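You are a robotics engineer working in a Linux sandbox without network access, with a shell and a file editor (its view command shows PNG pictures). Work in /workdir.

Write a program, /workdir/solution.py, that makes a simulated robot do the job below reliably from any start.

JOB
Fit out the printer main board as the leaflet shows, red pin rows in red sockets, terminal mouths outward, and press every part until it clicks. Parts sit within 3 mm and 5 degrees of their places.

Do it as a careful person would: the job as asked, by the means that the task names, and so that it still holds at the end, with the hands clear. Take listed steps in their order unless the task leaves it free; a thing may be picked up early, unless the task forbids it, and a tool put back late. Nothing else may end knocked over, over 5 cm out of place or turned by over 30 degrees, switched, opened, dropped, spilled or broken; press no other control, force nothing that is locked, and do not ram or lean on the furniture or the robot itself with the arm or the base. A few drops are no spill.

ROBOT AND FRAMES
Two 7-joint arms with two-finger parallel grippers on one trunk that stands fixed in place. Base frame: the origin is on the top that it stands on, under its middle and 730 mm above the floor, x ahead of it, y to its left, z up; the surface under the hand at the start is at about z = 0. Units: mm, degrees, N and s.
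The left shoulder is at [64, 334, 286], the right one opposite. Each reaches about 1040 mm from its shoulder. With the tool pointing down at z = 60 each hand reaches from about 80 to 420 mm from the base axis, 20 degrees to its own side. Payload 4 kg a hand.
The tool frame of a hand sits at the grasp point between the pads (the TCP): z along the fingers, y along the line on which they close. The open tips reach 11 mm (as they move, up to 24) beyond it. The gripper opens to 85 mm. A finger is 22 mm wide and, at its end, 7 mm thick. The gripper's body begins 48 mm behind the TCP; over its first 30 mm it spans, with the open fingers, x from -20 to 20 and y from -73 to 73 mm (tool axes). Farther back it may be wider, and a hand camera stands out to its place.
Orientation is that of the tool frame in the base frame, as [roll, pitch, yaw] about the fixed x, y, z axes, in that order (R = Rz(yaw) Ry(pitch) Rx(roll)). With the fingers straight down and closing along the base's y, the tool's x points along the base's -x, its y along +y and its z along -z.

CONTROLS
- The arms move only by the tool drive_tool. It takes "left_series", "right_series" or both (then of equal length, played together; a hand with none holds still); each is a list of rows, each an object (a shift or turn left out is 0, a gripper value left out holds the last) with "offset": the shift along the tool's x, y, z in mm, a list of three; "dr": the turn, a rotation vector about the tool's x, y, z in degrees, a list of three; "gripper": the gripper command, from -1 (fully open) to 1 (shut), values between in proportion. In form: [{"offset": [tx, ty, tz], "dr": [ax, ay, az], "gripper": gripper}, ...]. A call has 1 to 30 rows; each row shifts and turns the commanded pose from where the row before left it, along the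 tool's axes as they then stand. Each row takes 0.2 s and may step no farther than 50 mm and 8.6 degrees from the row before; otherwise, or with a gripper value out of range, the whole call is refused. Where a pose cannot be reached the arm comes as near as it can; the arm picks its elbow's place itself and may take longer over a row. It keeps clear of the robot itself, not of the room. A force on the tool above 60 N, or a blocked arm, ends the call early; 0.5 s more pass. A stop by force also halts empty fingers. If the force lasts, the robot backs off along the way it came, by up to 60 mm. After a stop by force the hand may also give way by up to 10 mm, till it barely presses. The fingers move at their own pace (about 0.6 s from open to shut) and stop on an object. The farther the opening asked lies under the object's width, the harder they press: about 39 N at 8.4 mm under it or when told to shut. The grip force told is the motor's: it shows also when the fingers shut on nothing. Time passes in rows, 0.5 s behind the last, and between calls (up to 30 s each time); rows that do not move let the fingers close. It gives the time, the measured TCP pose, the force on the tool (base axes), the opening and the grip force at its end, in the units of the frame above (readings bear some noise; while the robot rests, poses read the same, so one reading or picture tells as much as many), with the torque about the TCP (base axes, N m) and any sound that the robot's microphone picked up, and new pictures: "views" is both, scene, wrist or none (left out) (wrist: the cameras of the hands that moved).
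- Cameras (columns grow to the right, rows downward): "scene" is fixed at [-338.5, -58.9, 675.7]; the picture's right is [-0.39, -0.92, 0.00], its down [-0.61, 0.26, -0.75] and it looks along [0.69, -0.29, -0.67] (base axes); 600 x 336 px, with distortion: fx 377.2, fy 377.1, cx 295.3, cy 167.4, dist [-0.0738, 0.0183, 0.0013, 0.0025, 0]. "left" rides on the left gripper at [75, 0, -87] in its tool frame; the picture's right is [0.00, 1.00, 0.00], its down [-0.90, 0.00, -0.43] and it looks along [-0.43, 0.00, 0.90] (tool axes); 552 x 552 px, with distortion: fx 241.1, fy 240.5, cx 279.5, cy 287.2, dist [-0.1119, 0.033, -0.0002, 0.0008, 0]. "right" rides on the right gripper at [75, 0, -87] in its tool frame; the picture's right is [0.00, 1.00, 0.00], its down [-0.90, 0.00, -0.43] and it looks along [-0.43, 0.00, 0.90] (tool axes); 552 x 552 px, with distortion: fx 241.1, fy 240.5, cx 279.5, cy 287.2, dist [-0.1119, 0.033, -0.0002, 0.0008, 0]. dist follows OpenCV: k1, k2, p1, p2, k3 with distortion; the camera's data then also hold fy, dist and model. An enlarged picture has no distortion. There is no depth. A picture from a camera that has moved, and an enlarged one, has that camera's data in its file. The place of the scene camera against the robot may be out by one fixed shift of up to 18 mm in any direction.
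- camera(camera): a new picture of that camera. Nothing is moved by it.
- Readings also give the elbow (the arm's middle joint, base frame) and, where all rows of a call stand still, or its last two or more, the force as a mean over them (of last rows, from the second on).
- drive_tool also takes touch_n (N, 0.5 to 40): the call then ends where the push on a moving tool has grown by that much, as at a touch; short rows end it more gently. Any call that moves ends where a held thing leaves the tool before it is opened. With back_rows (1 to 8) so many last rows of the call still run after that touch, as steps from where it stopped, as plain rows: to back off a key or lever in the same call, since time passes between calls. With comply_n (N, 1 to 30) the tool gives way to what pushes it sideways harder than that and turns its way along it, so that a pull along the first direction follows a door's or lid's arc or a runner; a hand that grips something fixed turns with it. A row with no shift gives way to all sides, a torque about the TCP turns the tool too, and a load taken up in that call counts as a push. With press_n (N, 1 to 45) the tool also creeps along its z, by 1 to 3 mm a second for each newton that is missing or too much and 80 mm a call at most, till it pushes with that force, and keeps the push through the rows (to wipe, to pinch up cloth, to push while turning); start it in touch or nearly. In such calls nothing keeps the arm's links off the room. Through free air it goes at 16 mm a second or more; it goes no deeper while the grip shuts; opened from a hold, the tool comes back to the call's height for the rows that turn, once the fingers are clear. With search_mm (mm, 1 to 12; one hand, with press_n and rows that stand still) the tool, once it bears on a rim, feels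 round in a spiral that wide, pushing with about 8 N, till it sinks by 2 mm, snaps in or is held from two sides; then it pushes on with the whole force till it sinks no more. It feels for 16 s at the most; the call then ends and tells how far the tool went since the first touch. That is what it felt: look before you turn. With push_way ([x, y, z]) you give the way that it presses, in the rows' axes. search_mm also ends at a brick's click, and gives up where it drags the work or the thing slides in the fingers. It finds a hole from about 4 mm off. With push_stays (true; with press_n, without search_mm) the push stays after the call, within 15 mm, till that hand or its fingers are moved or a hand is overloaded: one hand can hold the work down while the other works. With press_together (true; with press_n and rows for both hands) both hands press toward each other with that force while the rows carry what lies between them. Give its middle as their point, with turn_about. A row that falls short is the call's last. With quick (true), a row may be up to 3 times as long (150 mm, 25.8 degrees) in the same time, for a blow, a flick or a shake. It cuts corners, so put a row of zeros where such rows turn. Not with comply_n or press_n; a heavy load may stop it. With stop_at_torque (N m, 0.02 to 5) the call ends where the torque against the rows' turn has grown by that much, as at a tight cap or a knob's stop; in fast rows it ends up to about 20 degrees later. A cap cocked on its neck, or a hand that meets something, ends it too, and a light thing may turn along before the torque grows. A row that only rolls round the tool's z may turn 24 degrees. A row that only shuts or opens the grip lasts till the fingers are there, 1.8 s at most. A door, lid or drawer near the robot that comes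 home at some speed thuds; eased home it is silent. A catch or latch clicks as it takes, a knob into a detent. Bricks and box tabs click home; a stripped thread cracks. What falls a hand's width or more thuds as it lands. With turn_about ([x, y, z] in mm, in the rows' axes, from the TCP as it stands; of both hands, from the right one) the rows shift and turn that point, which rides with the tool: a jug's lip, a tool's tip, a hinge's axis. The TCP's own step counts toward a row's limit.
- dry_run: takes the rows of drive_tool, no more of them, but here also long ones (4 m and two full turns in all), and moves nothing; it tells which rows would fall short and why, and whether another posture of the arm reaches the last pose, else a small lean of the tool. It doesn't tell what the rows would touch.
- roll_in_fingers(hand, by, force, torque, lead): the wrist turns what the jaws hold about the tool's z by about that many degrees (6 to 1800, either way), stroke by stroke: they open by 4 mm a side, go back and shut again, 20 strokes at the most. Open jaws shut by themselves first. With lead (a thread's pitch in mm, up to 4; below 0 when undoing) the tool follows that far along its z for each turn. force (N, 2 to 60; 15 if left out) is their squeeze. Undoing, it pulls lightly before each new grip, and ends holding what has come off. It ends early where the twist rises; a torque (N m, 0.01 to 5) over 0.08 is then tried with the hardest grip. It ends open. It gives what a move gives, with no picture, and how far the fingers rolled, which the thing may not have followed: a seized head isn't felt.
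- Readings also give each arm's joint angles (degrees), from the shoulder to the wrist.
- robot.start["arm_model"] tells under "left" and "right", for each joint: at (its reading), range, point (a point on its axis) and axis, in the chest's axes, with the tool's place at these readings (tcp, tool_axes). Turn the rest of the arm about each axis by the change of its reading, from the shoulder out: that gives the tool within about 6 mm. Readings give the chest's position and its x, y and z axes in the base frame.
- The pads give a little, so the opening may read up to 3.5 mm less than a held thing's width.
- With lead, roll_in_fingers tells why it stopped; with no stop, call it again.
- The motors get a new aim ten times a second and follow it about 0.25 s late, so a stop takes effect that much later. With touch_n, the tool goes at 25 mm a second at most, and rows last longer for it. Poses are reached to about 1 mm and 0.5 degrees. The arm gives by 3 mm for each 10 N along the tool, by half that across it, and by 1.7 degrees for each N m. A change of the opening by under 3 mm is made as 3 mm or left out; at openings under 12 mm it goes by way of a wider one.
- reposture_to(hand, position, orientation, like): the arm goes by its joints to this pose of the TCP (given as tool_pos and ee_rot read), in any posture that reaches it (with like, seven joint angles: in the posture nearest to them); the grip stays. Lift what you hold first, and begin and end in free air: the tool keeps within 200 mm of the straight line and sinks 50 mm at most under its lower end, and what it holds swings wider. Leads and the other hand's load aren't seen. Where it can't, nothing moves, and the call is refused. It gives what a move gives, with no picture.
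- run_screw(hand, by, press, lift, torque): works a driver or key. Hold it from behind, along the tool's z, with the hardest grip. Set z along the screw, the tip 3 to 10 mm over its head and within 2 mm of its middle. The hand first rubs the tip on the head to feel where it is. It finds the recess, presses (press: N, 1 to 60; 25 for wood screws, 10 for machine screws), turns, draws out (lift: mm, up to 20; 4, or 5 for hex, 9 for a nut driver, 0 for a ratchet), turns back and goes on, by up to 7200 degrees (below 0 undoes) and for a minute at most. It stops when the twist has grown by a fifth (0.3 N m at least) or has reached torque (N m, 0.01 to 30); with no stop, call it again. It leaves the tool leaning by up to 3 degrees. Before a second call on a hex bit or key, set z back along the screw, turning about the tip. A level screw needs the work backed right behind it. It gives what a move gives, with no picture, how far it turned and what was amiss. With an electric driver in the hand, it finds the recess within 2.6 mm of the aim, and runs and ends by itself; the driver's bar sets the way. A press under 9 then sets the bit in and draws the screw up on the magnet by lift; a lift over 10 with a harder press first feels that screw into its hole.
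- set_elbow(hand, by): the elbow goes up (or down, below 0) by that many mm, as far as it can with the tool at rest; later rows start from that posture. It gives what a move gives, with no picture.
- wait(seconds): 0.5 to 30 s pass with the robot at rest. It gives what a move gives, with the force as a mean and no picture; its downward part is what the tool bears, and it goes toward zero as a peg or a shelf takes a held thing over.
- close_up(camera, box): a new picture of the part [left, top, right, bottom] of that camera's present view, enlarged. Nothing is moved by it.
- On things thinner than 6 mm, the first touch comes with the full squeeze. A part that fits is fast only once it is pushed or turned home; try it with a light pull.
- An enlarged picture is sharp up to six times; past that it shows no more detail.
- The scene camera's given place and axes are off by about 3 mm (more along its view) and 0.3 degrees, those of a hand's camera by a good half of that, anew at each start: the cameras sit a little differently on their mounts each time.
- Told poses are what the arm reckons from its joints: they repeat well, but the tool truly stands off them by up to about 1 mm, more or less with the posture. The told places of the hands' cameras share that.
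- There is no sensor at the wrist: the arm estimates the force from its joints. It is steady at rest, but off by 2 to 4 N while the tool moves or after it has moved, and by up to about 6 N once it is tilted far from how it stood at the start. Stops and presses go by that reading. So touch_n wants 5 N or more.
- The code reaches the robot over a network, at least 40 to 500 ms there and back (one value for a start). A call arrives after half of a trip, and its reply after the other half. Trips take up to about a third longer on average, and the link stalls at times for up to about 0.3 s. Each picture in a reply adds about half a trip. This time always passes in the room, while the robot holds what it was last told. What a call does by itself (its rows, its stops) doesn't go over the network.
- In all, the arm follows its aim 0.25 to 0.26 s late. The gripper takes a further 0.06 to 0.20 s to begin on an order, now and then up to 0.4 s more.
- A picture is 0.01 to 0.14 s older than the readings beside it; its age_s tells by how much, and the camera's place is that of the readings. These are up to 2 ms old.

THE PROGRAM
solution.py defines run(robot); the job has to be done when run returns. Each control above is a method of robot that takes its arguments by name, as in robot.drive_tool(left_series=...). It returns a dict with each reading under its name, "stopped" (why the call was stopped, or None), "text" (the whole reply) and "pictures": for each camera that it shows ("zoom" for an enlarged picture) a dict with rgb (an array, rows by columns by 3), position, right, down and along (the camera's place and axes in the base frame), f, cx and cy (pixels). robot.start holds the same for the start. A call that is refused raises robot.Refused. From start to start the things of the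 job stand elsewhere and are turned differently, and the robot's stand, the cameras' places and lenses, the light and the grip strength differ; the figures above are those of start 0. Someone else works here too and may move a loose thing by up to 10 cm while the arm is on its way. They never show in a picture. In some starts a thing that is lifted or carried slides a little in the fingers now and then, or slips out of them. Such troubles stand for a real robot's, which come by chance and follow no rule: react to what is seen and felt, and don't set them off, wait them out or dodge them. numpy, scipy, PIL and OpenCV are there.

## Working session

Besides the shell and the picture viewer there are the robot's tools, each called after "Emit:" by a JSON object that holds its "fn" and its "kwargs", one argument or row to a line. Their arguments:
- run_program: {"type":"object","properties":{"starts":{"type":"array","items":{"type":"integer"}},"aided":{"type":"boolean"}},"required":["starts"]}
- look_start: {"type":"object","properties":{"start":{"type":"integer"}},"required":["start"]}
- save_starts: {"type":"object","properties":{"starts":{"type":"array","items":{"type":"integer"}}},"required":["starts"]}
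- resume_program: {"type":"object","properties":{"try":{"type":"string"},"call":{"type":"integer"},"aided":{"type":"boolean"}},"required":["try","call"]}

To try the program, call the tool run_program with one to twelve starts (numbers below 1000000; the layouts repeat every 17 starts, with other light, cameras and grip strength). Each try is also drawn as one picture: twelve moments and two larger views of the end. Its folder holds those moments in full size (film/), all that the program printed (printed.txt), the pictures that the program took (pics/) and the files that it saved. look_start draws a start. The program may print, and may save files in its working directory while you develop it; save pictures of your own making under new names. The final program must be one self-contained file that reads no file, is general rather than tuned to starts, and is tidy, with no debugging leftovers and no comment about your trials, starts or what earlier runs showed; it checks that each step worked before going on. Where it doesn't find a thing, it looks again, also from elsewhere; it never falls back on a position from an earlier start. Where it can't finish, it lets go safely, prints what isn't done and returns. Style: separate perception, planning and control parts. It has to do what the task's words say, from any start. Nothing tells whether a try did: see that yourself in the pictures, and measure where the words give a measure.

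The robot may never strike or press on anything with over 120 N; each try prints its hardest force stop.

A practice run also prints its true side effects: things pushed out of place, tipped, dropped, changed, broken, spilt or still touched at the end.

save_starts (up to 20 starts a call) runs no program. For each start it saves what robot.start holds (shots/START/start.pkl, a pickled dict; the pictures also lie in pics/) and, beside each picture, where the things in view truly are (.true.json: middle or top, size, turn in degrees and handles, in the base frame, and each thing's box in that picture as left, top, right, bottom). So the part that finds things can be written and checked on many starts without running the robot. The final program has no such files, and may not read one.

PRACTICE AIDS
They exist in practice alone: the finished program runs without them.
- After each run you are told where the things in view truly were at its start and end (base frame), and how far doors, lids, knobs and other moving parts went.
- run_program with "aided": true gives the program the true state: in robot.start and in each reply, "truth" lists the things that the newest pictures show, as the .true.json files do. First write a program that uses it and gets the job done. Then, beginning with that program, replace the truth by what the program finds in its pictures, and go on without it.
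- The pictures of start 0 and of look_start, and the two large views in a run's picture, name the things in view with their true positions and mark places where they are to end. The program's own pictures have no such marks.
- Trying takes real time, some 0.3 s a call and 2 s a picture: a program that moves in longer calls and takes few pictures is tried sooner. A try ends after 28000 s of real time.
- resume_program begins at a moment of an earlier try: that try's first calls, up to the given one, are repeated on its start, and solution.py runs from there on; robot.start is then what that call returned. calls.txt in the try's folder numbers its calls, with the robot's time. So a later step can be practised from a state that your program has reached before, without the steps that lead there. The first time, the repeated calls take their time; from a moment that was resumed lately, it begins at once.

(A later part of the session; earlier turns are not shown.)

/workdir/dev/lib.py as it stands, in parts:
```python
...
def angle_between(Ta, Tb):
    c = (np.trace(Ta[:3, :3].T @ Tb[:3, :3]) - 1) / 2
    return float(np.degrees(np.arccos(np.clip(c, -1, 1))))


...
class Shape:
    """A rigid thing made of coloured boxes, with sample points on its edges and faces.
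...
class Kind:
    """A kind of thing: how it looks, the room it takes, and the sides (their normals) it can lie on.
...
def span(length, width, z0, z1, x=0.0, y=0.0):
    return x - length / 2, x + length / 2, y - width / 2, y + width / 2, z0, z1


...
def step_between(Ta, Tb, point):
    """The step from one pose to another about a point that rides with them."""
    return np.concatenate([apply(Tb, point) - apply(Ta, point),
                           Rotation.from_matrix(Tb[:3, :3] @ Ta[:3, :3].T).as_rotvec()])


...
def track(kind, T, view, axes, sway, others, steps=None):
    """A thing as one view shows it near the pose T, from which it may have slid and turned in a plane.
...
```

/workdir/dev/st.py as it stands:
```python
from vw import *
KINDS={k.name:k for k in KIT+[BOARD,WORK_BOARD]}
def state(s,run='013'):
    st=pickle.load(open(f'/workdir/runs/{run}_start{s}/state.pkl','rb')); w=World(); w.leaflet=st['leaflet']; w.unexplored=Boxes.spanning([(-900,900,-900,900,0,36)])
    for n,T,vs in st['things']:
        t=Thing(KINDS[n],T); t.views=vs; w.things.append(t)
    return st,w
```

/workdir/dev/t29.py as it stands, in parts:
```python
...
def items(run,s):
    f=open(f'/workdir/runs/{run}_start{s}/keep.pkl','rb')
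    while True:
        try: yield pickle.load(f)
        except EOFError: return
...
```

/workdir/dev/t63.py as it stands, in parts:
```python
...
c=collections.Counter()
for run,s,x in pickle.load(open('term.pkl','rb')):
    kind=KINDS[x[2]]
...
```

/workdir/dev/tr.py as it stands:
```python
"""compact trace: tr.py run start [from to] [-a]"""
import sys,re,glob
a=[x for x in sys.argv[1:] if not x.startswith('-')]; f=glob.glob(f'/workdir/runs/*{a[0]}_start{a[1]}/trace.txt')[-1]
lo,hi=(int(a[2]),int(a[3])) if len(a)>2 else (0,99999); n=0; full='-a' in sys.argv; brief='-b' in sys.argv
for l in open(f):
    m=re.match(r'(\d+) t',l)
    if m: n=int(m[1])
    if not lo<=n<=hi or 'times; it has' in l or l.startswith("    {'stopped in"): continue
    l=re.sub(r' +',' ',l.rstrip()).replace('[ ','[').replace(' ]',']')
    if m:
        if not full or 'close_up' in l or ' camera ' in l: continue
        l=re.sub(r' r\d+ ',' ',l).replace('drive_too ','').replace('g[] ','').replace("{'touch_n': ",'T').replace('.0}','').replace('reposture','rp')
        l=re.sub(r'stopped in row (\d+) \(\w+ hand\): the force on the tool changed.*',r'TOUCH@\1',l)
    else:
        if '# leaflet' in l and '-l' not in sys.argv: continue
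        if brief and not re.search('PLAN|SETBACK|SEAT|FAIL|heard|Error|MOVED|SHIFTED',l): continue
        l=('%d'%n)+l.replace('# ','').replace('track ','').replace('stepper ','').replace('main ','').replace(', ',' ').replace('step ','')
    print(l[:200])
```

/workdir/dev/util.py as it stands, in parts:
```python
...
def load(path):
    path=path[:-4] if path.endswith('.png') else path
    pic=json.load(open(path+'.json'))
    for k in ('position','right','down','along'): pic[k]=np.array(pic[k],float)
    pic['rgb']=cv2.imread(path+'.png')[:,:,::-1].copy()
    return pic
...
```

```bash
cd /workdir/dev && export OMP_NUM_THREADS=1 && for s in 23 27 28 49 47; do echo == $s; python3 tr.py 024 $s | grep -B4 -A3 SETBACK | grep -v "taken\|stops so far\|heard\|no way to take\|red fuse\|fan bridge" | cut -c1-170 | head -32; done
```

```text
== 23
407 PLAN yellow fuse yellow fuse t87 r w19 s82 4>-2 [557 3] c26.4 [363. 122. 2.] 2s
411 yellow fuse m 0.91 s 0.62 [0.04 -0.13 0.12] [-0.7 -0.1 0.1] err [0.06 0.82 0.17] tilt 86/87 pre [-0.04 0.75 0.17] tilt 87/87
413 SETBACK something is in the way to the yellow fuse
414 SETBACK something is in the way to the yellow fuse
422 rec yellow fuse 2 [367. 123. 16.] m 0.97 s 0.80 True err [-0.22 0.73 1.19] tilt 90/87
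== 27
569 PLAN orange terminal orange terminal t90 l w14 s45 45>-45 [142 81] c10.0 [222. 80. 18.] 1s
572 orange terminal m 0.99 s 0.66 [0.05 0.24 -0.1] [-0.0 0.7 0.3] err [2.39 0.01 -0.38] tilt 90/90 pre [2.46 -0.18 -0.62] tilt 90/90
578 orange terminal m 0.99 s 0.74 [0.45 -0.23 -1.07] [6.2 -0.1 2.4] err [-0.71 0.47 0.07] tilt 6/0 pre [0.7 0.19 1.21] tilt 0/0
578 SETBACK there is no room to put the orange terminal as it is held
585 SETBACK there is no room to put the orange terminal as it is held
593 rec orange terminal 2 [222. 79. 16.] m 0.99 s 0.59 True err [1.98 0.23 0.89] tilt 90/90
== 28
231 PLAN driver driver t107 l w15 s60 -47>48 [141 22] c16.1 [159. 21. 21.] 2s
234 driver m 0.86 s 0.77 [0.25 0.44 -0.16] [-0.2 -0.1 -0.0] err [-0.56 -0.58 0.95] tilt 107/107 pre [-0.77 -0.66 0.44] tilt 107/107
239 {'stopped (left hand)': 'the held thing left the tool; the commanded pose is now the measured one'}
239 SETBACK a move of the left arm ended early: stopped (left hand): the held thing left the tool
242 SETBACK a move of the left arm ended early: stopped (left hand): the held thing left the tool
250 rec driver 2 [153. -28. 16.] m 0.90 s 0.81 True err [-0.14 -0.7 1.62] tilt 107/107
--
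268 PLAN driver driver t104 r w20 s68 -37>62 [440 -40] c15.7 [139. 81. 19.] 2s
274 driver m 0.87 s 0.84 [0.01 -0.54 -0.45] [0.1 -0.2 -0.0] err [-0.54 0.42 0.23] tilt 105/104 pre [-0.55 -0.3 0.14] tilt 104/104
278 REFUSED reposture_to right [-43. 41. -10. 128. -29. 60. 122.] it found no way there; nothing moved
281 {'stopped (right hand)': 'the held thing left the tool; the commanded pose is now the measured one'}
281 SETBACK a move of the right arm ended early: stopped (right hand): the held thing left the tool
284 SETBACK a move of the right arm ended early: stopped (right hand): the held thing left the tool
292 rec driver 2 [326. -66. 16.] m 0.80 s 0.17 True err [-9.6 -0.6 5.53] tilt 116/59
--
702 PLAN orange terminal orange terminal t90 r w14 s45 45>-45 [399 -59] c9.9 [442. 27. 18.] 3s
711 orange terminal m 0.99 s 0.83 [-0.25 0.17 0.06] [-0.1 0.3 0.1] err [0. -0.45 -0.43] tilt 90/90 pre [0.14 -0.3 -0.62] tilt 90/90
719 orange terminal m 0.97 s 0.87 [0.05 1.18 -0.68] [5.8 0.1 -0.1] err [-0.06 0.12 -0.27] tilt 6/0 pre [-0.14 0.23 0.47] tilt 0/0
719 SETBACK there is no room to put the orange terminal as it is held
727 SETBACK there is no room to put the orange terminal as it is held
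736 rec orange terminal 2 [442. 28. 16.] m 0.99 s 0.85 True err [0.42 -0.32 -0.62] tilt 89/90
--
792 board m 0.70 s 0.31 [-0.26 -0.5 -0.09] [0.4 -0.9 0.6] err [0.17 -0.69 0.25] tilt 1/0 pre [-0.77 -0.66 0.35] tilt 0/0
--
824 board m 0.73 s 0.33 [-0.36 -0.16 -0.06] [-0.2 0.9 -0.5] err [0.16 -0.61 0.19] tilt 0/0 pre [0.17 -0.69 0.25] tilt 1/0
== 49
268 PLAN driver driver t0 l w13 s0 -0>-0 board c2.8 [202. 25. 23.] 0s
273 driver m 0.88 s 0.88 [0.57 -0.17 0.08] [-0.0 0.0 0.0] err [0.26 -0.75 0.08] tilt 0/0 pre [-0.18 -1.17 0.] tilt 0/0
279 {'stopped (left hand)': 'the held thing left the tool; the commanded pose is now the measured one'}
279 SETBACK a move of the left arm ended early: stopped (left hand): the held thing left the tool
282 SETBACK a move of the left arm ended early: stopped (left hand): the held thing left the tool
290 rec driver 2 [250. 31. 16.] m 0.83 s 0.79 True err [1.03 -0.22 0.28] tilt 0/0
--
394 rel [-0.06 -0.25 0.45] [-0.6 -0.1 0.0] aside 0.26
394 SEAT radio module True
== 47
206 SEAT driver True
207 PLAN driver driver t104 l w20 s105 -1>-1 [334 92] c24.8 [322. 107. 19.] 2s
213 driver m 0.24 s 0.05 FAIL [0.27 -2.69 0.89] [-3.3 -0.1 1.5] err [-7.48 -10.43 8.16] tilt 104/179 pre [-6.03 -12.15 8.14] tilt 104/179
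213 SETBACK the driver is not where it was
221 rec driver 2 [318. 114. 16.] m 0.85 s 0.74 True err [0.42 0.58 0.96] tilt 179/179
--
609 board m 0.84 s 0.62 [-0.44 0.23 0.05] [0.0 -0.0 0.0] err [1.09 -0.49 0.75] tilt 7/6 pre [1.29 -0.94 0.68] tilt 7/6
609 green terminal m 0.92 s 0.73 [-0.31 0.51 0.31] [0.2 0.4 0.5] err [0.34 0.33 0.41] tilt 6/4 pre [0.24 -0.16 0.06] tilt 6/4
618 board m 0.66 s 0.13 FAIL [0.35 -0.21 -1.63] [-0.0 1.6 -0.9] err [0.92 0.78 5.11] tilt 7/0 pre [0.09 1.51 6.75] tilt 7/0
618 SETBACK the board is not where it was
618 SETBACK the board is not where it was
625 SHIFTED m 0.66 s 0.32 err [-0.84 -1.44 4.46] tilt 6/0 pre err [0.09 1.51 6.75] tilt 7/0
--
751 PLAN green terminal green terminal t0 r w24 s30 -30>-36 board c8.5 [497. -195. 23.] 1s
756 green terminal m 0.75 s 0.58 [-0.61 -0.36 0.11] [-0.5 0.1 -0.1] err [1.5 -0.19 0.61] tilt 1/0 pre [0.88 0.01 0.5] tilt 0/0
764 board m 0.30 s 0.03 FAIL [-0.05 -0.96 0.74] [-0.7 0.1 -0.3] err [43.68 72.04 -28.88] tilt 6/7 pre [44.16 72.56 -29.54] tilt 6/7
764 SETBACK the board is not where it was
773 SETBACK the board is not where it was
780 SHIFTED m 0.69 s 0.42 err [-0.33 -0.77 0.59] tilt 2/0 pre err [-0.84 -1.44 4.46] tilt 6/0
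```

```bash
cd /workdir/dev && export OMP_NUM_THREADS=1 && cat > t69.py <<'E'
from kp import *
recs=[r for r in pickle.load(open('term.pkl','rb')) if r[2][1]=='track' and not (r[1]=='50' and r[2][0]>=605) and r[1]!='33']
def model(kind,ch,dz=0):
    ways=4 if kind is GREEN_TERMINAL else 2; colour=kind.marks[0]
    length, places = ways * 5.08 + 3.66, (np.arange(ways) - (ways - 1) / 2) * 5.08
    pieces = [(colour, *span(length, 12.65, 6.85, 20.5)), (colour, *span(length - 1.7, 9, ch+dz, 6.85))]
    if ch: pieces+=[(colour,*span(length-1.7-2*ch,9-2*ch,dz,ch+dz))]
    mouths = [(BLACK, *span(3.2, 0.2, 10.8, 15.5, x, -6.33)) for x in places]
    screws = [(GREY, *span(3, 3, 20.5, 21, x)) for x in places]
    return Kind(kind.name, Shape(pieces + mouths, screws), [span(length - 1.7, 9, 0, 7), span(length + 0.2, 13, 7, 21)],marks=(colour,))
for ch,dz in ((0,0),(0.75,0),(0.75,-0.4),(0.9,-0.2)):
    M={k.name:model(k,ch,dz) for k in (GREEN_TERMINAL,ORANGE_TERMINAL)}; out={}
    for run,s,x in recs:
        if x[6] not in (lib.IN_FINGERS,lib.ON_BENCH): continue
        r=track(M[x[2]],x[3],x[4],x[5],x[6],x[7]); out.setdefault((x[2][:3],x[6]==lib.IN_FINGERS),[]).append((angle_between(x[3],r.pose),np.linalg.norm(step_between(x[3],r.pose,KINDS[x[2]].shape.middle)[:3]),r.support))
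    print(ch,dz)
    for k,v in sorted(out.items()):
        v=np.array(v); print('  ',k,len(v),'angle',np.percentile(v[:,0],[50,75,90,100]),'>5: %d'%(v[:,0]>5).sum(),'shift',np.percentile(v[:,1],[50,90]),'support %.3f'%v[:,2].mean(),flush=True)
E
python3 t69.py
```

```text
0 0
   ('gre', False) 78 angle [0.99 1.51 2.22 7.16] >5: 2 shift [0.73 1.51] support 0.799
   ('gre', True) 51 angle [ 1.26  2.49  3.57 12.4 ] >5: 5 shift [0.55 1.08] support 0.676
   ('ora', False) 79 angle [0.86 1.7  2.28 3.18] >5: 0 shift [0.9  1.76] support 0.744
   ('ora', True) 50 angle [1.65 2.55 4.23 6.82] >5: 5 shift [0.43 0.81] support 0.703
0.75 0
   ('gre', False) 78 angle [0.54 1.07 2.48 5.54] >5: 2 shift [0.78 1.54] support 0.797
   ('gre', True) 51 angle [ 1.74  2.53  4.26 22.31] >5: 5 shift [0.49 1.  ] support 0.688
   ('ora', False) 79 angle [0.49 0.87 1.2  3.29] >5: 0 shift [0.91 1.67] support 0.744
   ('ora', True) 50 angle [1.87 2.47 4.08 6.75] >5: 5 shift [0.4 0.8] support 0.696
0.75 -0.4
   ('gre', False) 78 angle [0.7  1.1  1.63 6.61] >5: 2 shift [0.74 1.51] support 0.797
   ('gre', True) 51 angle [1.28 2.45 3.36 8.23] >5: 4 shift [0.51 1.04] support 0.669
   ('ora', False) 79 angle [0.88 1.45 1.99 2.78] >5: 0 shift [0.87 1.66] support 0.739
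   ('ora', True) 50 angle [1.64 2.24 3.57 5.78] >5: 3 shift [0.4  0.77] support 0.685
0.9 -0.2
   ('gre', False) 78 angle [0.62 1.   1.51 5.59] >5: 2 shift [0.76 1.49] support 0.802
   ('gre', True) 51 angle [ 1.64  2.46  3.79 22.31] >5: 5 shift [0.48 1.13] support 0.686
   ('ora', False) 79 angle [0.61 1.08 1.38 2.35] >5: 0 shift [0.87 1.68] support 0.745
   ('ora', True) 50 angle [1.85 2.54 5.72 6.39] >5: 6 shift [0.41 0.82] support 0.702
```

```bash
cd /workdir && wc -l src/*.py && cat solution.py && cat dev/go.py && cat dev/build.py && cat dev/ed.py
```

```text
    95 src/00_head.py
    88 src/05_boxes.py
    79 src/07_shape.py
    67 src/10_robot.py
   138 src/12_parts.py
   110 src/20_view.py
   306 src/25_fit.py
   315 src/27_find.py
   129 src/30_world.py
    70 src/40_kin.py
   189 src/45_motion.py
    61 src/47_sight.py
   184 src/50_grips.py
   349 src/55_plan.py
   177 src/60_arm.py
    86 src/65_crew.py
   167 src/70_scout.py
   296 src/80_handler.py
    90 src/90_job.py
  2996 total
import sys; sys.path.insert(0,'/workdir/dev')
from go import go
def run(robot): go(robot, plans={1:[0,5]}, fake={1:(-60,70,10)}, go_on=False, limit=6800)
"""dev runner: the real program with logging"""
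import sys; sys.path.insert(0,'/workdir/dev')
from log import *
from t_plan import desc
import copy,traceback
def which(robot):
    for n in range(17):
        s=pickle.load(open(f'/workdir/shots/{n}/start.pkl','rb'))
        if np.allclose(s['left_tool_pos'],robot.start['left_tool_pos'],atol=0.3) and np.allclose(s['right_tool_pos'],robot.start['right_tool_pos'],atol=0.3): return n
def slim(v):
    v=copy.copy(v); v.__dict__.pop('smooth',None); v.rgb=cv2.imencode('.jpg',v.rgb,[1,97])[1]; return v
def go(robot,plans={},go_on=True,limit=5400,fake={}):
    f=Fitter(robot); s=which(robot); c=f.crew; steps=STEPS
    if s in plans:
        w,c=restore(robot,s); f.world,f.crew=w,c; f.scout,f.handler=Scout(c),Handler(c); steps=[STEPS[i] for i in plans[s]]
        f.survey=lambda:[c.rise(a) for a in c.arms.values()]
    if s in fake:
        b=w.the(BOARD); b.pose=moved(b.pose@frame(turn(Z,fake[s][2])),(*fake[s][:2],0))
    tr=Trace(c); tr.limit=limit; tap=Tap(c.link); keep=open('keep.pkl','wb')
    def dump(*x): pickle.dump((tr.n,)+x,keep); keep.flush()
    track0,rec0,mis0,next0,fill0,init0=lib.track,lib.recognise,lib.misplacement,Planner.next_transfer,f.fill,Setback.__init__
    def track(kind,T,view,axes,sway,others,steps=None):
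        r=track0(kind,T,view,axes,sway,others,steps); dump('track',kind.name,T,slim(view),axes,sway,others,r.pose,r.match,r.support)
        tr.say('track',kind.name,'m %.2f s %.2f'%(r.match,r.support),'' if r.as_expected else 'FAIL','step',pose6(inverse(T)@r.pose),tap.err(kind,r.pose)+' pre '+tap.err(kind,T)[4:]); return r
    def rec(kind,views,place,others=Boxes()):
        r=rec0(kind,views,place,others); dump('rec',kind.name,place,[slim(v) for v in views],others,r.pose,r.match,r.support)
        tr.say('rec',kind.name,len(views),bench(place),'m %.2f s %.2f'%(r.match,r.support),r.clear,tap.err(kind,r.pose)); return r
    def mis(kind,T):
        r=mis0(kind,T)
        if r[0]<15 and abs(r[1])<30: tr.say('rel',pose6(T),'aside %.2f'%r[0])
        return r
    def nxt(p):
        t0=time.process_time(); t=next0(p); tr.say('PLAN',p.seat.kind.name,t and t.part.kind.name,t and desc(t),t and bench(t.part.middle),'%.0fs'%(time.process_time()-t0))
        dump('plan',STEPS.index(p.seat),[(x.kind.name,x.pose,x.seat and STEPS.index(x.seat)) for x in f.world.things],f.world.leaflet); return t
    hm0=LeafletWatch.has_moved
    def hm(W,v):
        T=W.pose; b=W.best(v,1,T,0,0)[1]; r=hm0(W,v); tr.say('LEAFLET MOVED' if r else 'leaflet','%.2f ref %.2f'%(b,np.mean(W.patterns[1]!=0)),*((bench(T[:3,3]),bench(W.pose[:3,3]),angle_between(T,W.pose)) if r else ())); return r
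    LeafletWatch.has_moved=hm
    fs0=lib.find_shifted
    def fs(*a):
        r=fs0(*a); tr.say('SHIFTED m %.2f s %.2f'%(r.match,r.support),tap.err(BOARD,r.pose),'pre',tap.err(BOARD,a[1])); return r
    lib.find_shifted=fs
    def init(e,m,*a): init0(e,m,*a); tr.say('SETBACK',m)
    lib.track,lib.recognise,lib.misplacement,Planner.next_transfer,Setback.__init__=track,rec,mis,nxt,init
    try:
        if f.survey():
            for seat in steps:
                if seat.carrier is BRIDGE and not f.is_filled(STEPS[-2]): break
                f.fill(seat); tr.say('SEAT',seat.kind.name,f.is_filled(seat))
                if not f.is_filled(seat) and not go_on: break
    except Exception: tr.say(traceback.format_exc()); print(traceback.format_exc()[-600:])
    finally: f.finish()
    print('layout',s,'calls',tr.n,'t %.0f cpu %.0f real %.0f'%(c.link.readings['t'],time.process_time(),time.time()-tr.t0))
import glob,sys
src=''.join(open(f).read() for f in sorted(glob.glob('/workdir/src/*.py')))
open('/workdir/dev/lib.py','w').write(src)
if len(sys.argv)>1: open('/workdir/solution.py','w').write(src)
def path(f): return '/workdir/src/'+f+('' if f.endswith('.py') else '.py')
def sub(f,a,b):
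    f=path(f); s=open(f).read(); assert s.count(a)==1,(f,a[:60],s.count(a)); open(f,'w').write(s.replace(a,b))
def cut(f,a,b,new):
    """replace from a (incl) up to b (excl; None = end)"""
    f=path(f); s=open(f).read(); assert s.count(a)==1,(f,a[:60],s.count(a)); i=s.index(a); j=len(s) if b is None else s.index(b,i+1)
    open(f,'w').write(s[:i]+new+s[j:])
```

```bash
cd /workdir && cat src/80_handler.py
```

```text
# ======================================================================
# Control: handling one part
# ======================================================================

PUSH_IN_GRIP, PUSH_WITH_TIPS = 48.0, 52.0
TIGHT_GAP = 1.3         # by which each pad backs off from a part in a tight seat
NUDGES = ((0, 0), (0, 0), (-0.9, 0), (0.9, 0), (0, -0.9), (0, 0.9))     # along the pads and across, for one try after another
# how far things are commonly off: in mm along three axes, and by how many degrees they are tipped and turned
ON_BENCH, IN_SEAT = (2, 2, 0.6, 1, 4), (0.3, 0.3, 5, 2, 1)
IN_FINGERS, PUSHED_IN_FINGERS = (0.6, 1.2, 0.5, 1, 1), (3, 0.7, 0.5, 1, 4)


class Handler:
    """Carries out transfers, and checks each of their steps."""

    def __init__(self, crew):
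        self.crew, self.world, self.link = crew, crew.world, crew.link

    def carry_out(self, transfer, regrip):
        """Carry out a transfer. If asked, a part that has slid in the fingers is left to be taken anew."""
        arm, passed = transfer.arm, [transfer.pick.posture]
        self.come_to(transfer)
        if isinstance(transfer, Drag):
            return self.drag(transfer)
        try:
            self.take(transfer)
            for q in transfer.way:
                arm.swing(q)
                passed.append(q)
            if transfer.seat:
                self.insert(transfer, regrip)
            else:
                self.set_down(transfer)
        except Setback as setback:
            arm.withdraw()
            if arm.held:
                self.put_back(transfer, passed)
            raise Setback(str(setback), *setback.astray, transfer.part)

    def sight(self, thing, T, view, axes, sway, steps=None):
        others = self.world.solids(thing, self.world.the(WORK_BOARD))
        others = others[others.distances(apply(T, thing.kind.shape.middle))[0] < thing.kind.shape.radius + 60]
        seen = track(thing.kind, T, view, axes, sway, others, steps)
        if seen.as_expected and votes_for_front(thing.kind, seen.pose, [view], others) < 0:
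            raise Setback(f"the {thing.kind.name} faces the other way", thing)
        return seen

    def confirm(self, thing, view):
        """Refresh the pose of a thing that lies still."""
        seen = self.sight(thing, thing.pose, view, np.eye(3), ON_BENCH)
        if not seen.as_expected:
            raise Setback(f"the {thing.kind.name} is not where it was", thing)
        self.world.put(thing, seen.pose)

    def look_at(self, arm, thing):
        """Refresh a thing's pose by a picture from where an arm stands, or from elsewhere if it is hidden from there."""
        place, radius = thing.middle, thing.kind.shape.radius + 14
        hidden = is_hidden(thing, arm.pose, arm.opening, self.world.obstacles(thing))
        self.confirm(thing, self.crew.look(place, radius, 150, slant=15) if hidden else self.crew.picture(arm, place, radius))

    def measure_hold(self, arm, view, sway=IN_FINGERS):
        """Refresh the pose in which the fingers hold their part; tells whether it has slid."""
        seen = self.sight(arm.held, view.tool @ arm.grasp, view, view.tool[:3, [2, 0, 1]], sway)
        if not (arm.has_hold and seen.as_expected):
            raise Setback(f"the {arm.held.kind.name} is not in the fingers as it should be")
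        arm.hold, arm.held.pose = inverse(view.tool) @ seen.pose, seen.pose
        step = step_between(arm.grasp, arm.hold, arm.held.kind.shape.middle)
        slid = np.linalg.norm(step[:3]) > 1.8 or angle_between(arm.grasp, arm.hold) > 5
        if slid:
            arm.grasp = arm.hold
        return slid

    def check_room(self, transfer, tool):
        """Hand and arm have to fit in at the put also if the part has slid in the fingers."""
        arm = transfer.arm
        q, obstacles = arm.reach.follow(arm.posture, tool), self.crew.obstacles(arm, transfer.part)
        if (q is None or arm.reach.slack(q[None], obstacles)[0] < -TRAVEL_MARGIN
                or transfer.grip.hand(False).at(tool).clearances(obstacles).min() < -1.2):
            raise Setback(f"there is no room to put the {transfer.part.kind.name} as it is held")

    def come_to(self, transfer):
        """Bring the hand above the part, opened just enough, and see that the part is still there."""
        arm, opening = transfer.arm, transfer.grip.opening
        if arm.opening > opening + 3:
            arm.set_opening(opening)
        self.crew.travel(arm, transfer.pick.posture)
        if abs(arm.opening - opening) > 1:
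            arm.set_opening(opening)
        self.look_at(arm, transfer.part)
        if np.abs(arm.posture - transfer.pick.posture).max() > np.radians(8):
            self.crew.travel(arm, transfer.pick.posture)

    def take(self, transfer):
        arm, part, grip = transfer.arm, transfer.part, transfer.grip
        tool = part.pose @ grip.tool
        arm.approach(transfer.pick, tool)
        if distance_between(arm.pose, tool) > 3:
            raise Setback(f"something is in the way to the {part.kind.name}")
        arm.set_opening(0)
        if not arm.has_hold or arm.opening > grip.width + 2.5 or grip.square and arm.opening < grip.width - 4.5:
            arm.set_opening(grip.opening)
            raise Setback(f"the fingers did not close on the {part.kind.name}")
        arm.held, arm.grasp = part, grip.squeezed(inverse(arm.pose) @ part.pose, part.kind.shape.middle)
        arm.hold = arm.grasp
        self.draw_out(arm)
        if not arm.withdraw():
            raise Setback(f"the {part.kind.name} did not come up with the fingers")

    def draw_out(self, arm):
        """Draw a part that was taken at the leaflet's foot away from there, as its pins may be caught under the sheet."""
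        if arm.held.solid.clearances(self.world.leaflet).min() < 0:
            away = -self.world.leaflet.rotation[-1, :, 1]
            poses = (moved(arm.aim, length * away + 0.7 * Z) for length in (10, 7, 4))
            free = next((T for T in poses if arm.body().at(T).clearances(self.world.solids(arm.held)).min() > 1), None)
            if free is not None:
                arm.slide(free, 2, touch_n=GUARD)

    def let_go(self, arm):
        """Open the fingers, wide of all of the part if there is room for that, and take them up."""
        part, arm.held = arm.held, None
        part.pose = arm.pose @ arm.hold
        narrow = arm.opening + 2 * SIDE_GAP + 1
        wide = max(2 * np.abs(part.kind.solid.at(arm.hold).corners()[:, 1]).max() + 2 * SIDE_GAP, narrow)
        roomy = wide < narrow + 10 and finger_boxes(narrow, wide).at(arm.pose).clearances(self.world.obstacles(part)).min() > 0.5
        arm.set_opening(wide if roomy else narrow)
        arm.withdraw()

    def slip_out(self, arm, width, aside):
        """Let go of a part in a tight seat: the fingers barely open, and move aside from the neighbour before they rise."""
        arm.held.pose, arm.held = arm.pose @ arm.hold, None
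        arm.set_opening(width + 2 * TIGHT_GAP)
        arm.slide(moved(arm.aim, TIGHT_GAP / 2 * aside))
        arm.withdraw()
        arm.set_opening(width + 3 * SIDE_GAP)

    def lower(self, arm, stop, tool):
        """Bring the held part down toward a tool pose until it bears on something, and leave it there."""
        if arm.approach(stop, tool, 6):
            arm.slide(moved(arm.aim, -14 * Z), 1, touch_n=TOUCH)
        self.let_go(arm)

    def put_back(self, transfer, passed):
        """After a setback, take the part back the way it came, unless the fingers have lost it."""
        arm = transfer.arm
        arm.set_opening(0)
        if arm.has_hold:
            with contextlib.suppress(Setback):
                for q in reversed(passed):
                    if np.abs(q - arm.posture).max() > np.radians(3):
                        arm.swing(q)
                self.lower(arm, transfer.pick, transfer.pick.tool)
        if arm.held:
            self.leave(arm)

    def leave(self, arm):
        """Leave whatever the fingers hold on what lies below them."""
        arm.set_opening(0)
        if arm.has_hold:
            depth = arm.body().at(arm.aim).corners()[:, 2].min()
            arm.stop = Stop(moved(arm.aim, -depth * Z), Z, depth, arm.posture, 0)
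            arm.slide(moved(arm.aim, -(depth + 8) * Z), 3, touch_n=TOUCH)
        self.let_go(arm)

    def set_down(self, transfer):
        arm, part, tool = transfer.arm, transfer.part, transfer.put.tool
        if transfer.grip.square:
            part.pose = arm.pose @ arm.hold
            if self.measure_hold(arm, self.crew.picture(arm, part.middle, part.kind.shape.radius + 12)):
                tool = transfer.goal @ inverse(arm.hold)
                self.check_room(transfer, tool)
        self.lower(arm, transfer.put, tool)
        part.pose = self.world.fallen(part.kind, part.pose)
        self.look_at(arm, part)

    def drag(self, transfer):
        """Draw a part along under the finger tips, and see that it has come along."""
        arm, part, before = transfer.arm, transfer.part, transfer.part.pose
        tool = part.pose @ transfer.grip.tool
        if arm.approach(transfer.pick, tool, 6) and arm.slide(moved(tool, -6 * Z), 1, touch_n=TOUCH):
            level = moved(transfer.put.tool, (arm.aim - transfer.put.tool)[2, 3] * Z)
            arm.slide(level, 2.5, press_n=TOUCH + 1, push_way=(-level[2, :3]).tolist())
            part.pose = transfer.goal
        arm.withdraw()
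        self.look_at(arm, part)
        if distance_between(before, part.pose) < 2 and angle_between(before, part.pose) < 8:
            raise Setback(f"the {part.kind.name} did not come along with the finger tips")

    def picture_at_seat(self, arm, place, part, carrier):
        return self.crew.picture(arm, place, max(part.kind.shape.radius + 20, min(carrier.kind.shape.radius, 55)))

    def see_both(self, transfer, place, sway):
        """See the held part and a place on its carrier in one picture; tells whether the part has slid in the fingers."""
        arm, part, carrier = transfer.arm, transfer.part, transfer.carrier
        part.pose = arm.pose @ arm.hold
        view = self.picture_at_seat(arm, (part.middle + apply(carrier.pose, place[:3, 3])) / 2, part, carrier)
        self.confirm(carrier, view)
        return self.measure_hold(arm, view, sway)

    def line_up(self, transfer, place, regrip):
        """The tool pose that has the held part at a place on its carrier."""
        if self.see_both(transfer, place, IN_FINGERS) and regrip:
            raise Setback(f"the {transfer.part.kind.name} has slid in the fingers")
        tool = transfer.carrier.pose @ place @ inverse(transfer.arm.hold)
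        self.check_room(transfer, tool)
        return tool

    def height(self, transfer, place):
        """How far the held part is above a place on its carrier, as the arm reckons."""
        return (inverse(transfer.carrier.pose @ place) @ transfer.arm.pose @ transfer.arm.hold)[2, 3]

    def check_entry(self, transfer, place):
        """A part that has given way to a push without a snap may as well have missed its seat, or slid in the fingers."""
        part = transfer.part
        self.see_both(transfer, place, PUSHED_IN_FINGERS)
        aside, height = misplacement(part.kind, inverse(transfer.carrier.pose @ place) @ part.pose)
        if aside > 2.5 or height > transfer.seat.depth - 1:
            raise Setback(f"the {part.kind.name} has missed its seat")

    def enter(self, transfer, place, regrip):
        """Bring the held part down until it has gone some way into its seat."""
        arm, seat, way, snaps = transfer.arm, transfer.seat, transfer.put.way, self.link.snaps
        across = transfer.grip.hold[1, :3]
        for tries, nudge in enumerate(NUDGES):
            tool = self.line_up(transfer, place @ shift(*np.dot(nudge, (np.cross(Z, across), across))), regrip)
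            if arm.approach(transfer.put, tool, seat.depth + 12):
                arm.slide(moved(tool, -7 * way), 1, touch_n=TOUCH)
            touched = self.height(transfer, place)
            if touched < 0.62 * seat.depth:
                return
            if touched < seat.depth + 2.5:
                arm.push(-way, min(seat.entry + 3 * tries, PUSH_IN_GRIP), 3)
            if self.link.snaps > snaps:
                return
            if self.height(transfer, place) < min(touched, seat.depth) - 1.5:
                return self.check_entry(transfer, place)
            arm.withdraw()
        raise Setback(f"the {seat.kind.name} does not go into its seat")

    def insert(self, transfer, regrip):
        """Put the held part into its seat, push it home if the grip can do that, and see that it is all the way in."""
        arm, carrier = transfer.arm, transfer.carrier
        place, snaps = inverse(carrier.pose) @ transfer.goal, self.link.snaps
        self.enter(transfer, place, regrip)
        for _ in range(2):
            if self.link.snaps == snaps:
                arm.push(-transfer.put.way, PUSH_IN_GRIP, max(self.height(transfer, place), 0) + 3)
            if self.link.snaps == snaps:
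                self.check_entry(transfer, place)
        if transfer.seat.tight:
            self.slip_out(arm, transfer.grip.width, carrier.pose[:3, 0])
        else:
            self.let_go(arm)
        self.drive_home(transfer.seat, transfer.part, place, snaps, arm)

    def drive_home(self, seat, part, place, snaps, arm=None):
        """See that a part which stands in its seat has snapped home, or else press it with the finger tips.

        An arm that has just let go of it can see it from where it is.
        """
        carrier, points = self.world.the(seat.carrier), part.kind.press_points * 2
        arm = arm or self.press(seat, part, points[0], seat.depth)
        for point in (*points, None):
            height = self.inspect(arm, part, carrier, place)
            if abs(height) < (3 if self.link.snaps > snaps else 1 if point is None else 0):
                return self.world.note_home(seat, part, place)
            if point is None or not -3 < height < seat.depth - 1:
                raise Setback(f"the {part.kind.name} is not home in its seat", part)
            arm = self.press(seat, part, point, height)

    def inspect(self, arm, part, carrier, place):
        """How far above home a part is that stands free in its seat."""
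        view = self.picture_at_seat(arm, apply(carrier.pose @ place, part.kind.shape.middle), part, carrier)
        self.confirm(carrier, view)
        home = carrier.pose @ place
        seen = self.sight(part, home, view, home[:3, :3], IN_SEAT, [height * Z for height in (0, 2.5, 5)])
        if not seen.as_expected:
            raise Setback(f"the {part.kind.name} did not stay in its seat", part)
        part.pose = seen.pose
        return misplacement(part.kind, inverse(home) @ part.pose)[1]

    def press(self, seat, part, point, height):
        """Press a part home with the tips of the shut fingers; gives the arm that did."""
        found = Planner(self.crew, seat).press_stop(part, point)
        if not found:
            raise Setback(f"there is no room to press the {part.kind.name}")
        arm, stop = found
        arm.set_opening(0)
        self.crew.travel(arm, stop.posture)
        if arm.approach(stop, stop.tool, 6):
            arm.slide(moved(stop.tool, -8 * stop.way), 1, touch_n=TOUCH)
            arm.push(-stop.way, PUSH_WITH_TIPS, max(height, 0) + 5)
        arm.withdraw()
        arm.set_opening(40)
        return arm
```

```bash
cd /workdir && cat src/70_scout.py src/90_job.py src/65_crew.py
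```

```text
# ======================================================================
# Control: looking for things
# ======================================================================

BENCH_PLACES = [on_bench(u, v, 15) for v, way in ((120, 1), (-110, -1)) for u in range(110, 700, 170)[::way]]


class Scout:
    """Takes the cameras round and keeps the world up to date."""

    def __init__(self, crew):
        self.crew, self.world = crew, crew.world
        self.astray = []            # things that are not where they were last seen

    def from_station(self, hand, station, targets, radius):
        arm = self.crew.arms[hand]
        T = frame(pointing_down(225), on_bench(*station, SURVEY_HEIGHT + 10))
        postures, _ = arm.reach.postures(T, self.crew.obstacles(arm) + self.world.unexplored, arm.posture)
        if not len(postures):
            raise Setback("there is no posture for a view from above")
        self.crew.travel(arm, postures[0])
        return [self.crew.picture(arm, on_bench(*target), radius) for target in targets]

    def overview(self, aside):
        """Four pictures of the whole bench from above, a pair of the leaflet, and one of the scene."""
        views = self.from_station("right", aside + (540, -10), [(540, -40, 10), (330, -40, 10)], 220)
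        pair = self.from_station("left", aside + (360, 100), [(380, 220, 100)], 290)
        scene = self.crew.scene()
        pair += self.from_station("left", aside + (250, 70), [(380, 220, 100)], 290)
        views += self.from_station("left", aside + (190, -10), [(150, -40, 10), (380, -40, 10)], 220)
        return views, pair, scene

    def find_fixtures(self, views, pair, scene):
        """Find the leaflet and the work board in an overview, with the cameras as they are known by now."""
        for view in views + pair:
            view.correct(self.crew.arms[view.hand].mount_error)
        leaflet, agreement = find_leaflet(pair)
        work_board, share = find_work_board(views)
        if agreement < 0.3 or share < 0.2:
            raise Setback("the leaflet or the work board does not show")
        self.crew.watch = LeafletWatch(along_foot(leaflet, views + pair), scene)
        self.world.leaflet = leaflet_boxes(self.crew.watch.pose)
        self.world.put(self.world.the(WORK_BOARD) or Thing(WORK_BOARD, work_board), work_board)

    def leads(self, views, colour, closely=False):
        """Patches of a colour that nothing known accounts for; those on top of the large things count only if asked."""
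        things = (self.world.lookalikes([colour, GREEN] if colour == LIME else [colour]) if closely
                  else self.world.solids(self.world.the(WORK_BOARD)))
        return [lead for view in views for lead in find_leads(view, cell_boxes() + self.world.leaflet + things.grown(3), colour)]

    def calibrate(self, arm, place):
        """Find the main board near a place, and from it how the arm's camera sits on its mount."""
        views, board, arm.mount_error = [], self.world.the(BOARD), np.eye(4)
        for distance, slant in ((220, 25), (260, 35), (190, 40), (220, 10), (200, 30), (240, 20)):
            views.append(self.crew.look(place, 95, distance, views, [arm], slant))
            if len(views) >= 4:
                error, fit = calibrate(views, (board or recognise(BOARD, views, place)).pose)
                if fit.support > 0.28:
                    arm.mount_error = error
                    self.world.put(board or Thing(BOARD, fit.pose), self.world.settled(BOARD, fit.pose))
                    return
        raise Setback("the main board is not where it seemed to be")

    def begin(self, aside):
        """Get to know the bench and both cameras, and find the parts; the first views are taken aside by so much."""
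        views, pair, scene = self.overview(np.array(aside))
        self.find_fixtures(views, pair, scene)
        place = densest_place(self.leads(views, RED))
        if place is None:
            raise Setback("the main board does not show")
        self.world.unexplored = Boxes.spanning([(-900, 900, -900, 900, 0, 75)])
        self.calibrate(self.crew.arms["left"], place)
        self.world.unexplored = Boxes.spanning([(-900, 900, -900, 900, 0, LOOSE_THINGS_TOP)])
        self.calibrate(self.crew.arms["right"], self.world.the(BOARD).middle - 10 * Z)
        self.find_fixtures(views, pair, scene)
        self.follow_leads(views)

    def examine(self, place, kinds, closely=False):
        """Look at a place from several sides, and note the part of one of these kinds that is there, if any."""
        views, large, normal = [], BRIDGE in kinds, None
        others = (self.world.lookalikes([mark for kind in kinds for mark in kind.marks]) if closely
                  else self.world.solids(self.world.the(WORK_BOARD)))
        while len(views) < 4:
            try:
                views.append(self.crew.look(place, 105 if large else 38, 220 if large else 165, views, normal=normal))
            except Setback:
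                break
            if len(views) < 2:
                continue
            best = max((recognise(kind, views, place, others) for kind in kinds), key=lambda sighting: sighting.merit)
            if best.credible and (len(views) == 4 or best.clear and (best.sure or len(views) == 3)):
                self.world.put(Thing(best.kind, best.pose), self.world.settled(best.kind, best.pose))
                return True
            if best.match < 0.45 or best.support < 0.07 * len(views):
                break
            place, normal = apply(best.pose, best.kind.shape.middle), None if best.clear else best.pose[:3, 1]
        return False

    def follow_leads(self, views, closely=False, in_vain=()):
        """Examine what shows in some views until no part is missing; gives the leads that came to nothing."""
        def kinds_for(lead):
            return [kind for kind in CUES[lead.colour]
                    if kind in self.world.missing() and (kind is BRIDGE) == (lead.colour == ORANGE and lead.area > 900)]

        in_vain, most = list(in_vain), len(in_vain) + 3 * len(views)
        while self.world.missing() and len(in_vain) < most:
            tries = {colour: sum(old.colour == colour for old in in_vain) for colour in CUES if self.world.missing() & set(CUES[colour])}
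            leads = (lead for colour in sorted(tries, key=tries.get)
                     for lead in sorted(self.leads(views, colour, closely), key=lambda lead: -lead.strength)
                     if kinds_for(lead) and all(old.colour != colour or np.linalg.norm(old.place - lead.place) > 12 for old in in_vain))
            lead = next(leads, None)
            if lead is None:
                break
            if not self.examine(lead.place, kinds_for(lead), closely):
                in_vain.append(lead)
        return in_vain

    def search(self, kind, places, slant):
        """Look over one place after another until no part of a kind is missing."""
        in_vain = []
        for place in places:
            if kind in self.world.missing():
                with contextlib.suppress(Setback):
                    in_vain = self.follow_leads([self.crew.look(place, 160, 280, slant=slant)], True, in_vain)

    def find_part(self, part):
        """Look for a part where it went astray, and around there."""
        place = np.append(part.middle[:2], min(part.middle[2], 30))
        self.search(part.kind, [place], 10)
        if part.kind in self.world.missing():
            self.examine(place, [part.kind], True)
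        self.search(part.kind, sorted(BENCH_PLACES, key=lambda other: np.linalg.norm(other - place))[:4], 15)

    def find_board(self):
        """Find the main board anew, with all that is fitted on it."""
        board, views = self.world.the(BOARD), []
        for distance in (300, 260, 230):
            views.append(self.crew.look(board.middle, 190, distance, views, slant=15))
        riders = sum((thing.solid for thing in self.world.things if thing.seat), Boxes()).at(inverse(board.pose))
        seen = find_shifted(BOARD, board.pose, views, riders)
        if not seen.as_expected:
            seen = recognise(BOARD, views, board.middle)
        if not seen.as_expected:
            raise Setback("the main board does not show", board)
        self.world.put(board, self.world.settled(BOARD, seen.pose))

    def note_astray(self, things):
        for thing in dict.fromkeys(things):
            if thing in self.world.loose():
                self.world.things.remove(thing)
            self.astray.append(thing)

    def provide(self, kind):
        """Find again what has gone astray, and tell whether a loose part of a kind could be found."""
        while self.astray:
            thing = self.astray.pop(0)
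            if thing not in self.world.things:
                self.find_part(thing)
            else:
                self.find_board()
        for slant in (10, 35):
            if not self.world.loose(kind):
                self.search(kind, BENCH_PLACES, slant)
        self.crew.mind_leaflet()
        return bool(self.world.loose(kind))


# ======================================================================
# Control: the job
# ======================================================================

MOST_TRANSFERS, MOST_SETBACKS = 24, 12       # for one seat


class Fitter:
    """Goes through the leaflet's steps, and makes up for setbacks."""

    def __init__(self, robot):
        self.world = World()
        self.crew = Crew(robot, self.world)
        self.scout, self.handler = Scout(self.crew), Handler(self.crew)

    def is_filled(self, seat):
        return any(thing.seat is seat for thing in self.world.things)

    def plan(self, seat, failures):
        """The next transfer toward filling a seat, with the widest margins that allow one."""
        self.world.settle()
        for leeway in (0.0, 1.5, 3.0):
            self.world.leeway = leeway
            transfer = Planner(self.crew, seat, failures).next_transfer()
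            if transfer:
                return transfer
        raise Setback(f"there is no way to take the {seat.kind.name}", *self.world.loose(seat.kind))

    def fill(self, seat):
        """Bring a part into a seat, by as many transfers as that takes."""
        failures, setbacks, presses, snaps = [], 0, 0, self.crew.link.snaps
        for _ in range(MOST_TRANSFERS):
            transfer = None
            try:
                if not (self.scout.provide(seat.kind) or self.scout.provide(seat.kind)):
                    print(f"No {seat.kind.name} shows.")
                    return
                home, begun = (self.world.standing_in(seat, highest) for highest in (2.5, seat.depth - 1))
                if home and self.crew.link.snaps > snaps:
                    self.world.note_home(seat, *home)
                elif begun and presses < 2:
                    presses += 1
                    self.handler.drive_home(seat, *begun, snaps)
                else:
                    transfer = self.plan(seat, failures)
                    self.handler.carry_out(transfer, regrip=setbacks < 3)
            except Setback as setback:
                print(f"Setback: {setback}.")
                self.scout.note_astray(setback.astray)
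                failures, setbacks = failures + [transfer] * bool(transfer), setbacks + 1
            if self.is_filled(seat) or setbacks == MOST_SETBACKS:
                return

    def survey(self):
        for arm in self.crew.arms.values():
            self.crew.rise(arm)
        for aside in ((0, 0), (-20, 20), (-30, -10)):
            try:
                self.scout.begin(aside)
                return True
            except Setback as setback:
                print(f"Setback: {setback}.")
        return False

    def fit_out(self):
        """Fill the seats in the leaflet's order, as far as that can be done."""
        for seat in STEPS if self.survey() else ():
            self.fill(seat)
            if not self.is_filled(seat):
                return

    def finish(self):
        """Let go of anything that is still held, take the hands away and say what isn't done."""
        for arm in self.crew.arms.values():
            if arm.held:
                self.handler.leave(arm)
            with contextlib.suppress(Setback):
                self.crew.park(arm)
        left_out = [seat.kind.name for seat in STEPS if not self.is_filled(seat)]
        print(f"Not fitted: {', '.join(left_out)}." if left_out else "All parts are fitted.")


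def run(robot):
    fitter = Fitter(robot)
    try:
        fitter.fit_out()
    finally:
        fitter.finish()
# ======================================================================
# Control: the two arms together
# ======================================================================

class Crew:
    """One arm works at a time, while the other one waits out of the way."""

    def __init__(self, robot, world):
        self.link, self.world = Link(robot), world
        self.arms = {name: Arm(self.link, name) for name in HANDS}
        self.watch = None           # on the leaflet, once it has been found
        self.parked = {name: arm.reach.postures(PARKED[name], world.room)[0][0] for name, arm in self.arms.items()}

    def other(self, arm):
        return self.arms[HANDS[1 - HANDS.index(arm.name)]]

    def obstacles(self, arm, *without):
        """What an arm has to keep clear of once the other one is parked."""
        other = self.other(arm)
        return self.world.obstacles(*without) + other.reach.body(other.posture if self.is_parked(other) else self.parked[other.name])

    def is_parked(self, arm):
        return np.abs(arm.posture - self.parked[arm.name]).max() < np.radians(8)

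    def park(self, arm):
        if not self.is_parked(arm):
            self.move(arm, self.parked[arm.name])

    def rise(self, arm):
        """From its start, take a hand over the leaflet, away from the wall and up above the things on the bench."""
        x, y, z = arm.aim[:3, 3]
        share = 190 / max(BENCH[:3, 1] @ (x, y, 0), 190)
        for place in ((x, y, max(z, LEAFLET_CLEAR_AT)), (x * share, y * share, max(z, SURVEY_HEIGHT))):
            if np.linalg.norm(place - arm.aim[:3, 3]) > 1:
                arm.slide(frame(arm.aim[:3, :3], place), 30)

    def move(self, arm, posture):
        other = self.other(arm)
        obstacles = self.world.obstacles(arm.held) + self.world.unexplored + other.reach.body(other.posture)
        way = arm.reach.path(arm.posture, posture, obstacles, arm.body())
        if way is None:
            ends = arm.posture, self.parked[arm.name], posture
            legs = [arm.reach.path(a, b, obstacles, arm.body()) for a, b in zip(ends, ends[1:])]
            if not all(legs):
                raise Setback(f"no free way for the {arm.name} arm")
            way = legs[0] + legs[1]
        for q in way:
            arm.swing(q)

    def travel(self, arm, posture):
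        self.park(self.other(arm))
        self.move(arm, posture)

    def picture(self, arm, place, radius):
        """A picture of a place from where an arm stands."""
        view, other = arm.look(place, radius), self.other(arm)
        view.arms = view.fingers + (arm.reach.limbs(arm.posture) + other.reach.body(other.posture)).grown(10)
        return view

    def scene(self):
        view = View(undistorted(self.link.call("camera", camera="scene")["pictures"]["scene"]))
        view.arms = sum((arm.reach.body(arm.posture) for arm in self.arms.values()), Boxes())
        return view

    def mind_leaflet(self):
        if self.watch and self.watch.has_moved(self.scene()):
            self.world.leaflet = leaflet_boxes(self.watch.pose).grown(4)

    def look(self, place, radius, distance, earlier=(), arms=None, slant=25, normal=None):
        """A picture of a place from a viewpoint that adds to the earlier ones."""
        options = []
        if not earlier:
            self.mind_leaflet()
        for arm in arms or self.arms.values():
            found = viewpoints(arm.reach, arm.posture, place, min(radius / 3, 12), distance,
                               self.obstacles(arm), self.world.unexplored, arm.body(), earlier, slant, normal)
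            options += [(cost + 2 * (not self.is_parked(self.other(arm))), arm, q) for cost, q in found[:3]]
        for _, arm, posture in sorted(options, key=lambda option: option[0]):
            try:
                self.travel(arm, posture)
            except Setback:
                continue
            return self.picture(arm, place, radius)
        raise Setback("no viewpoint on the place")
```

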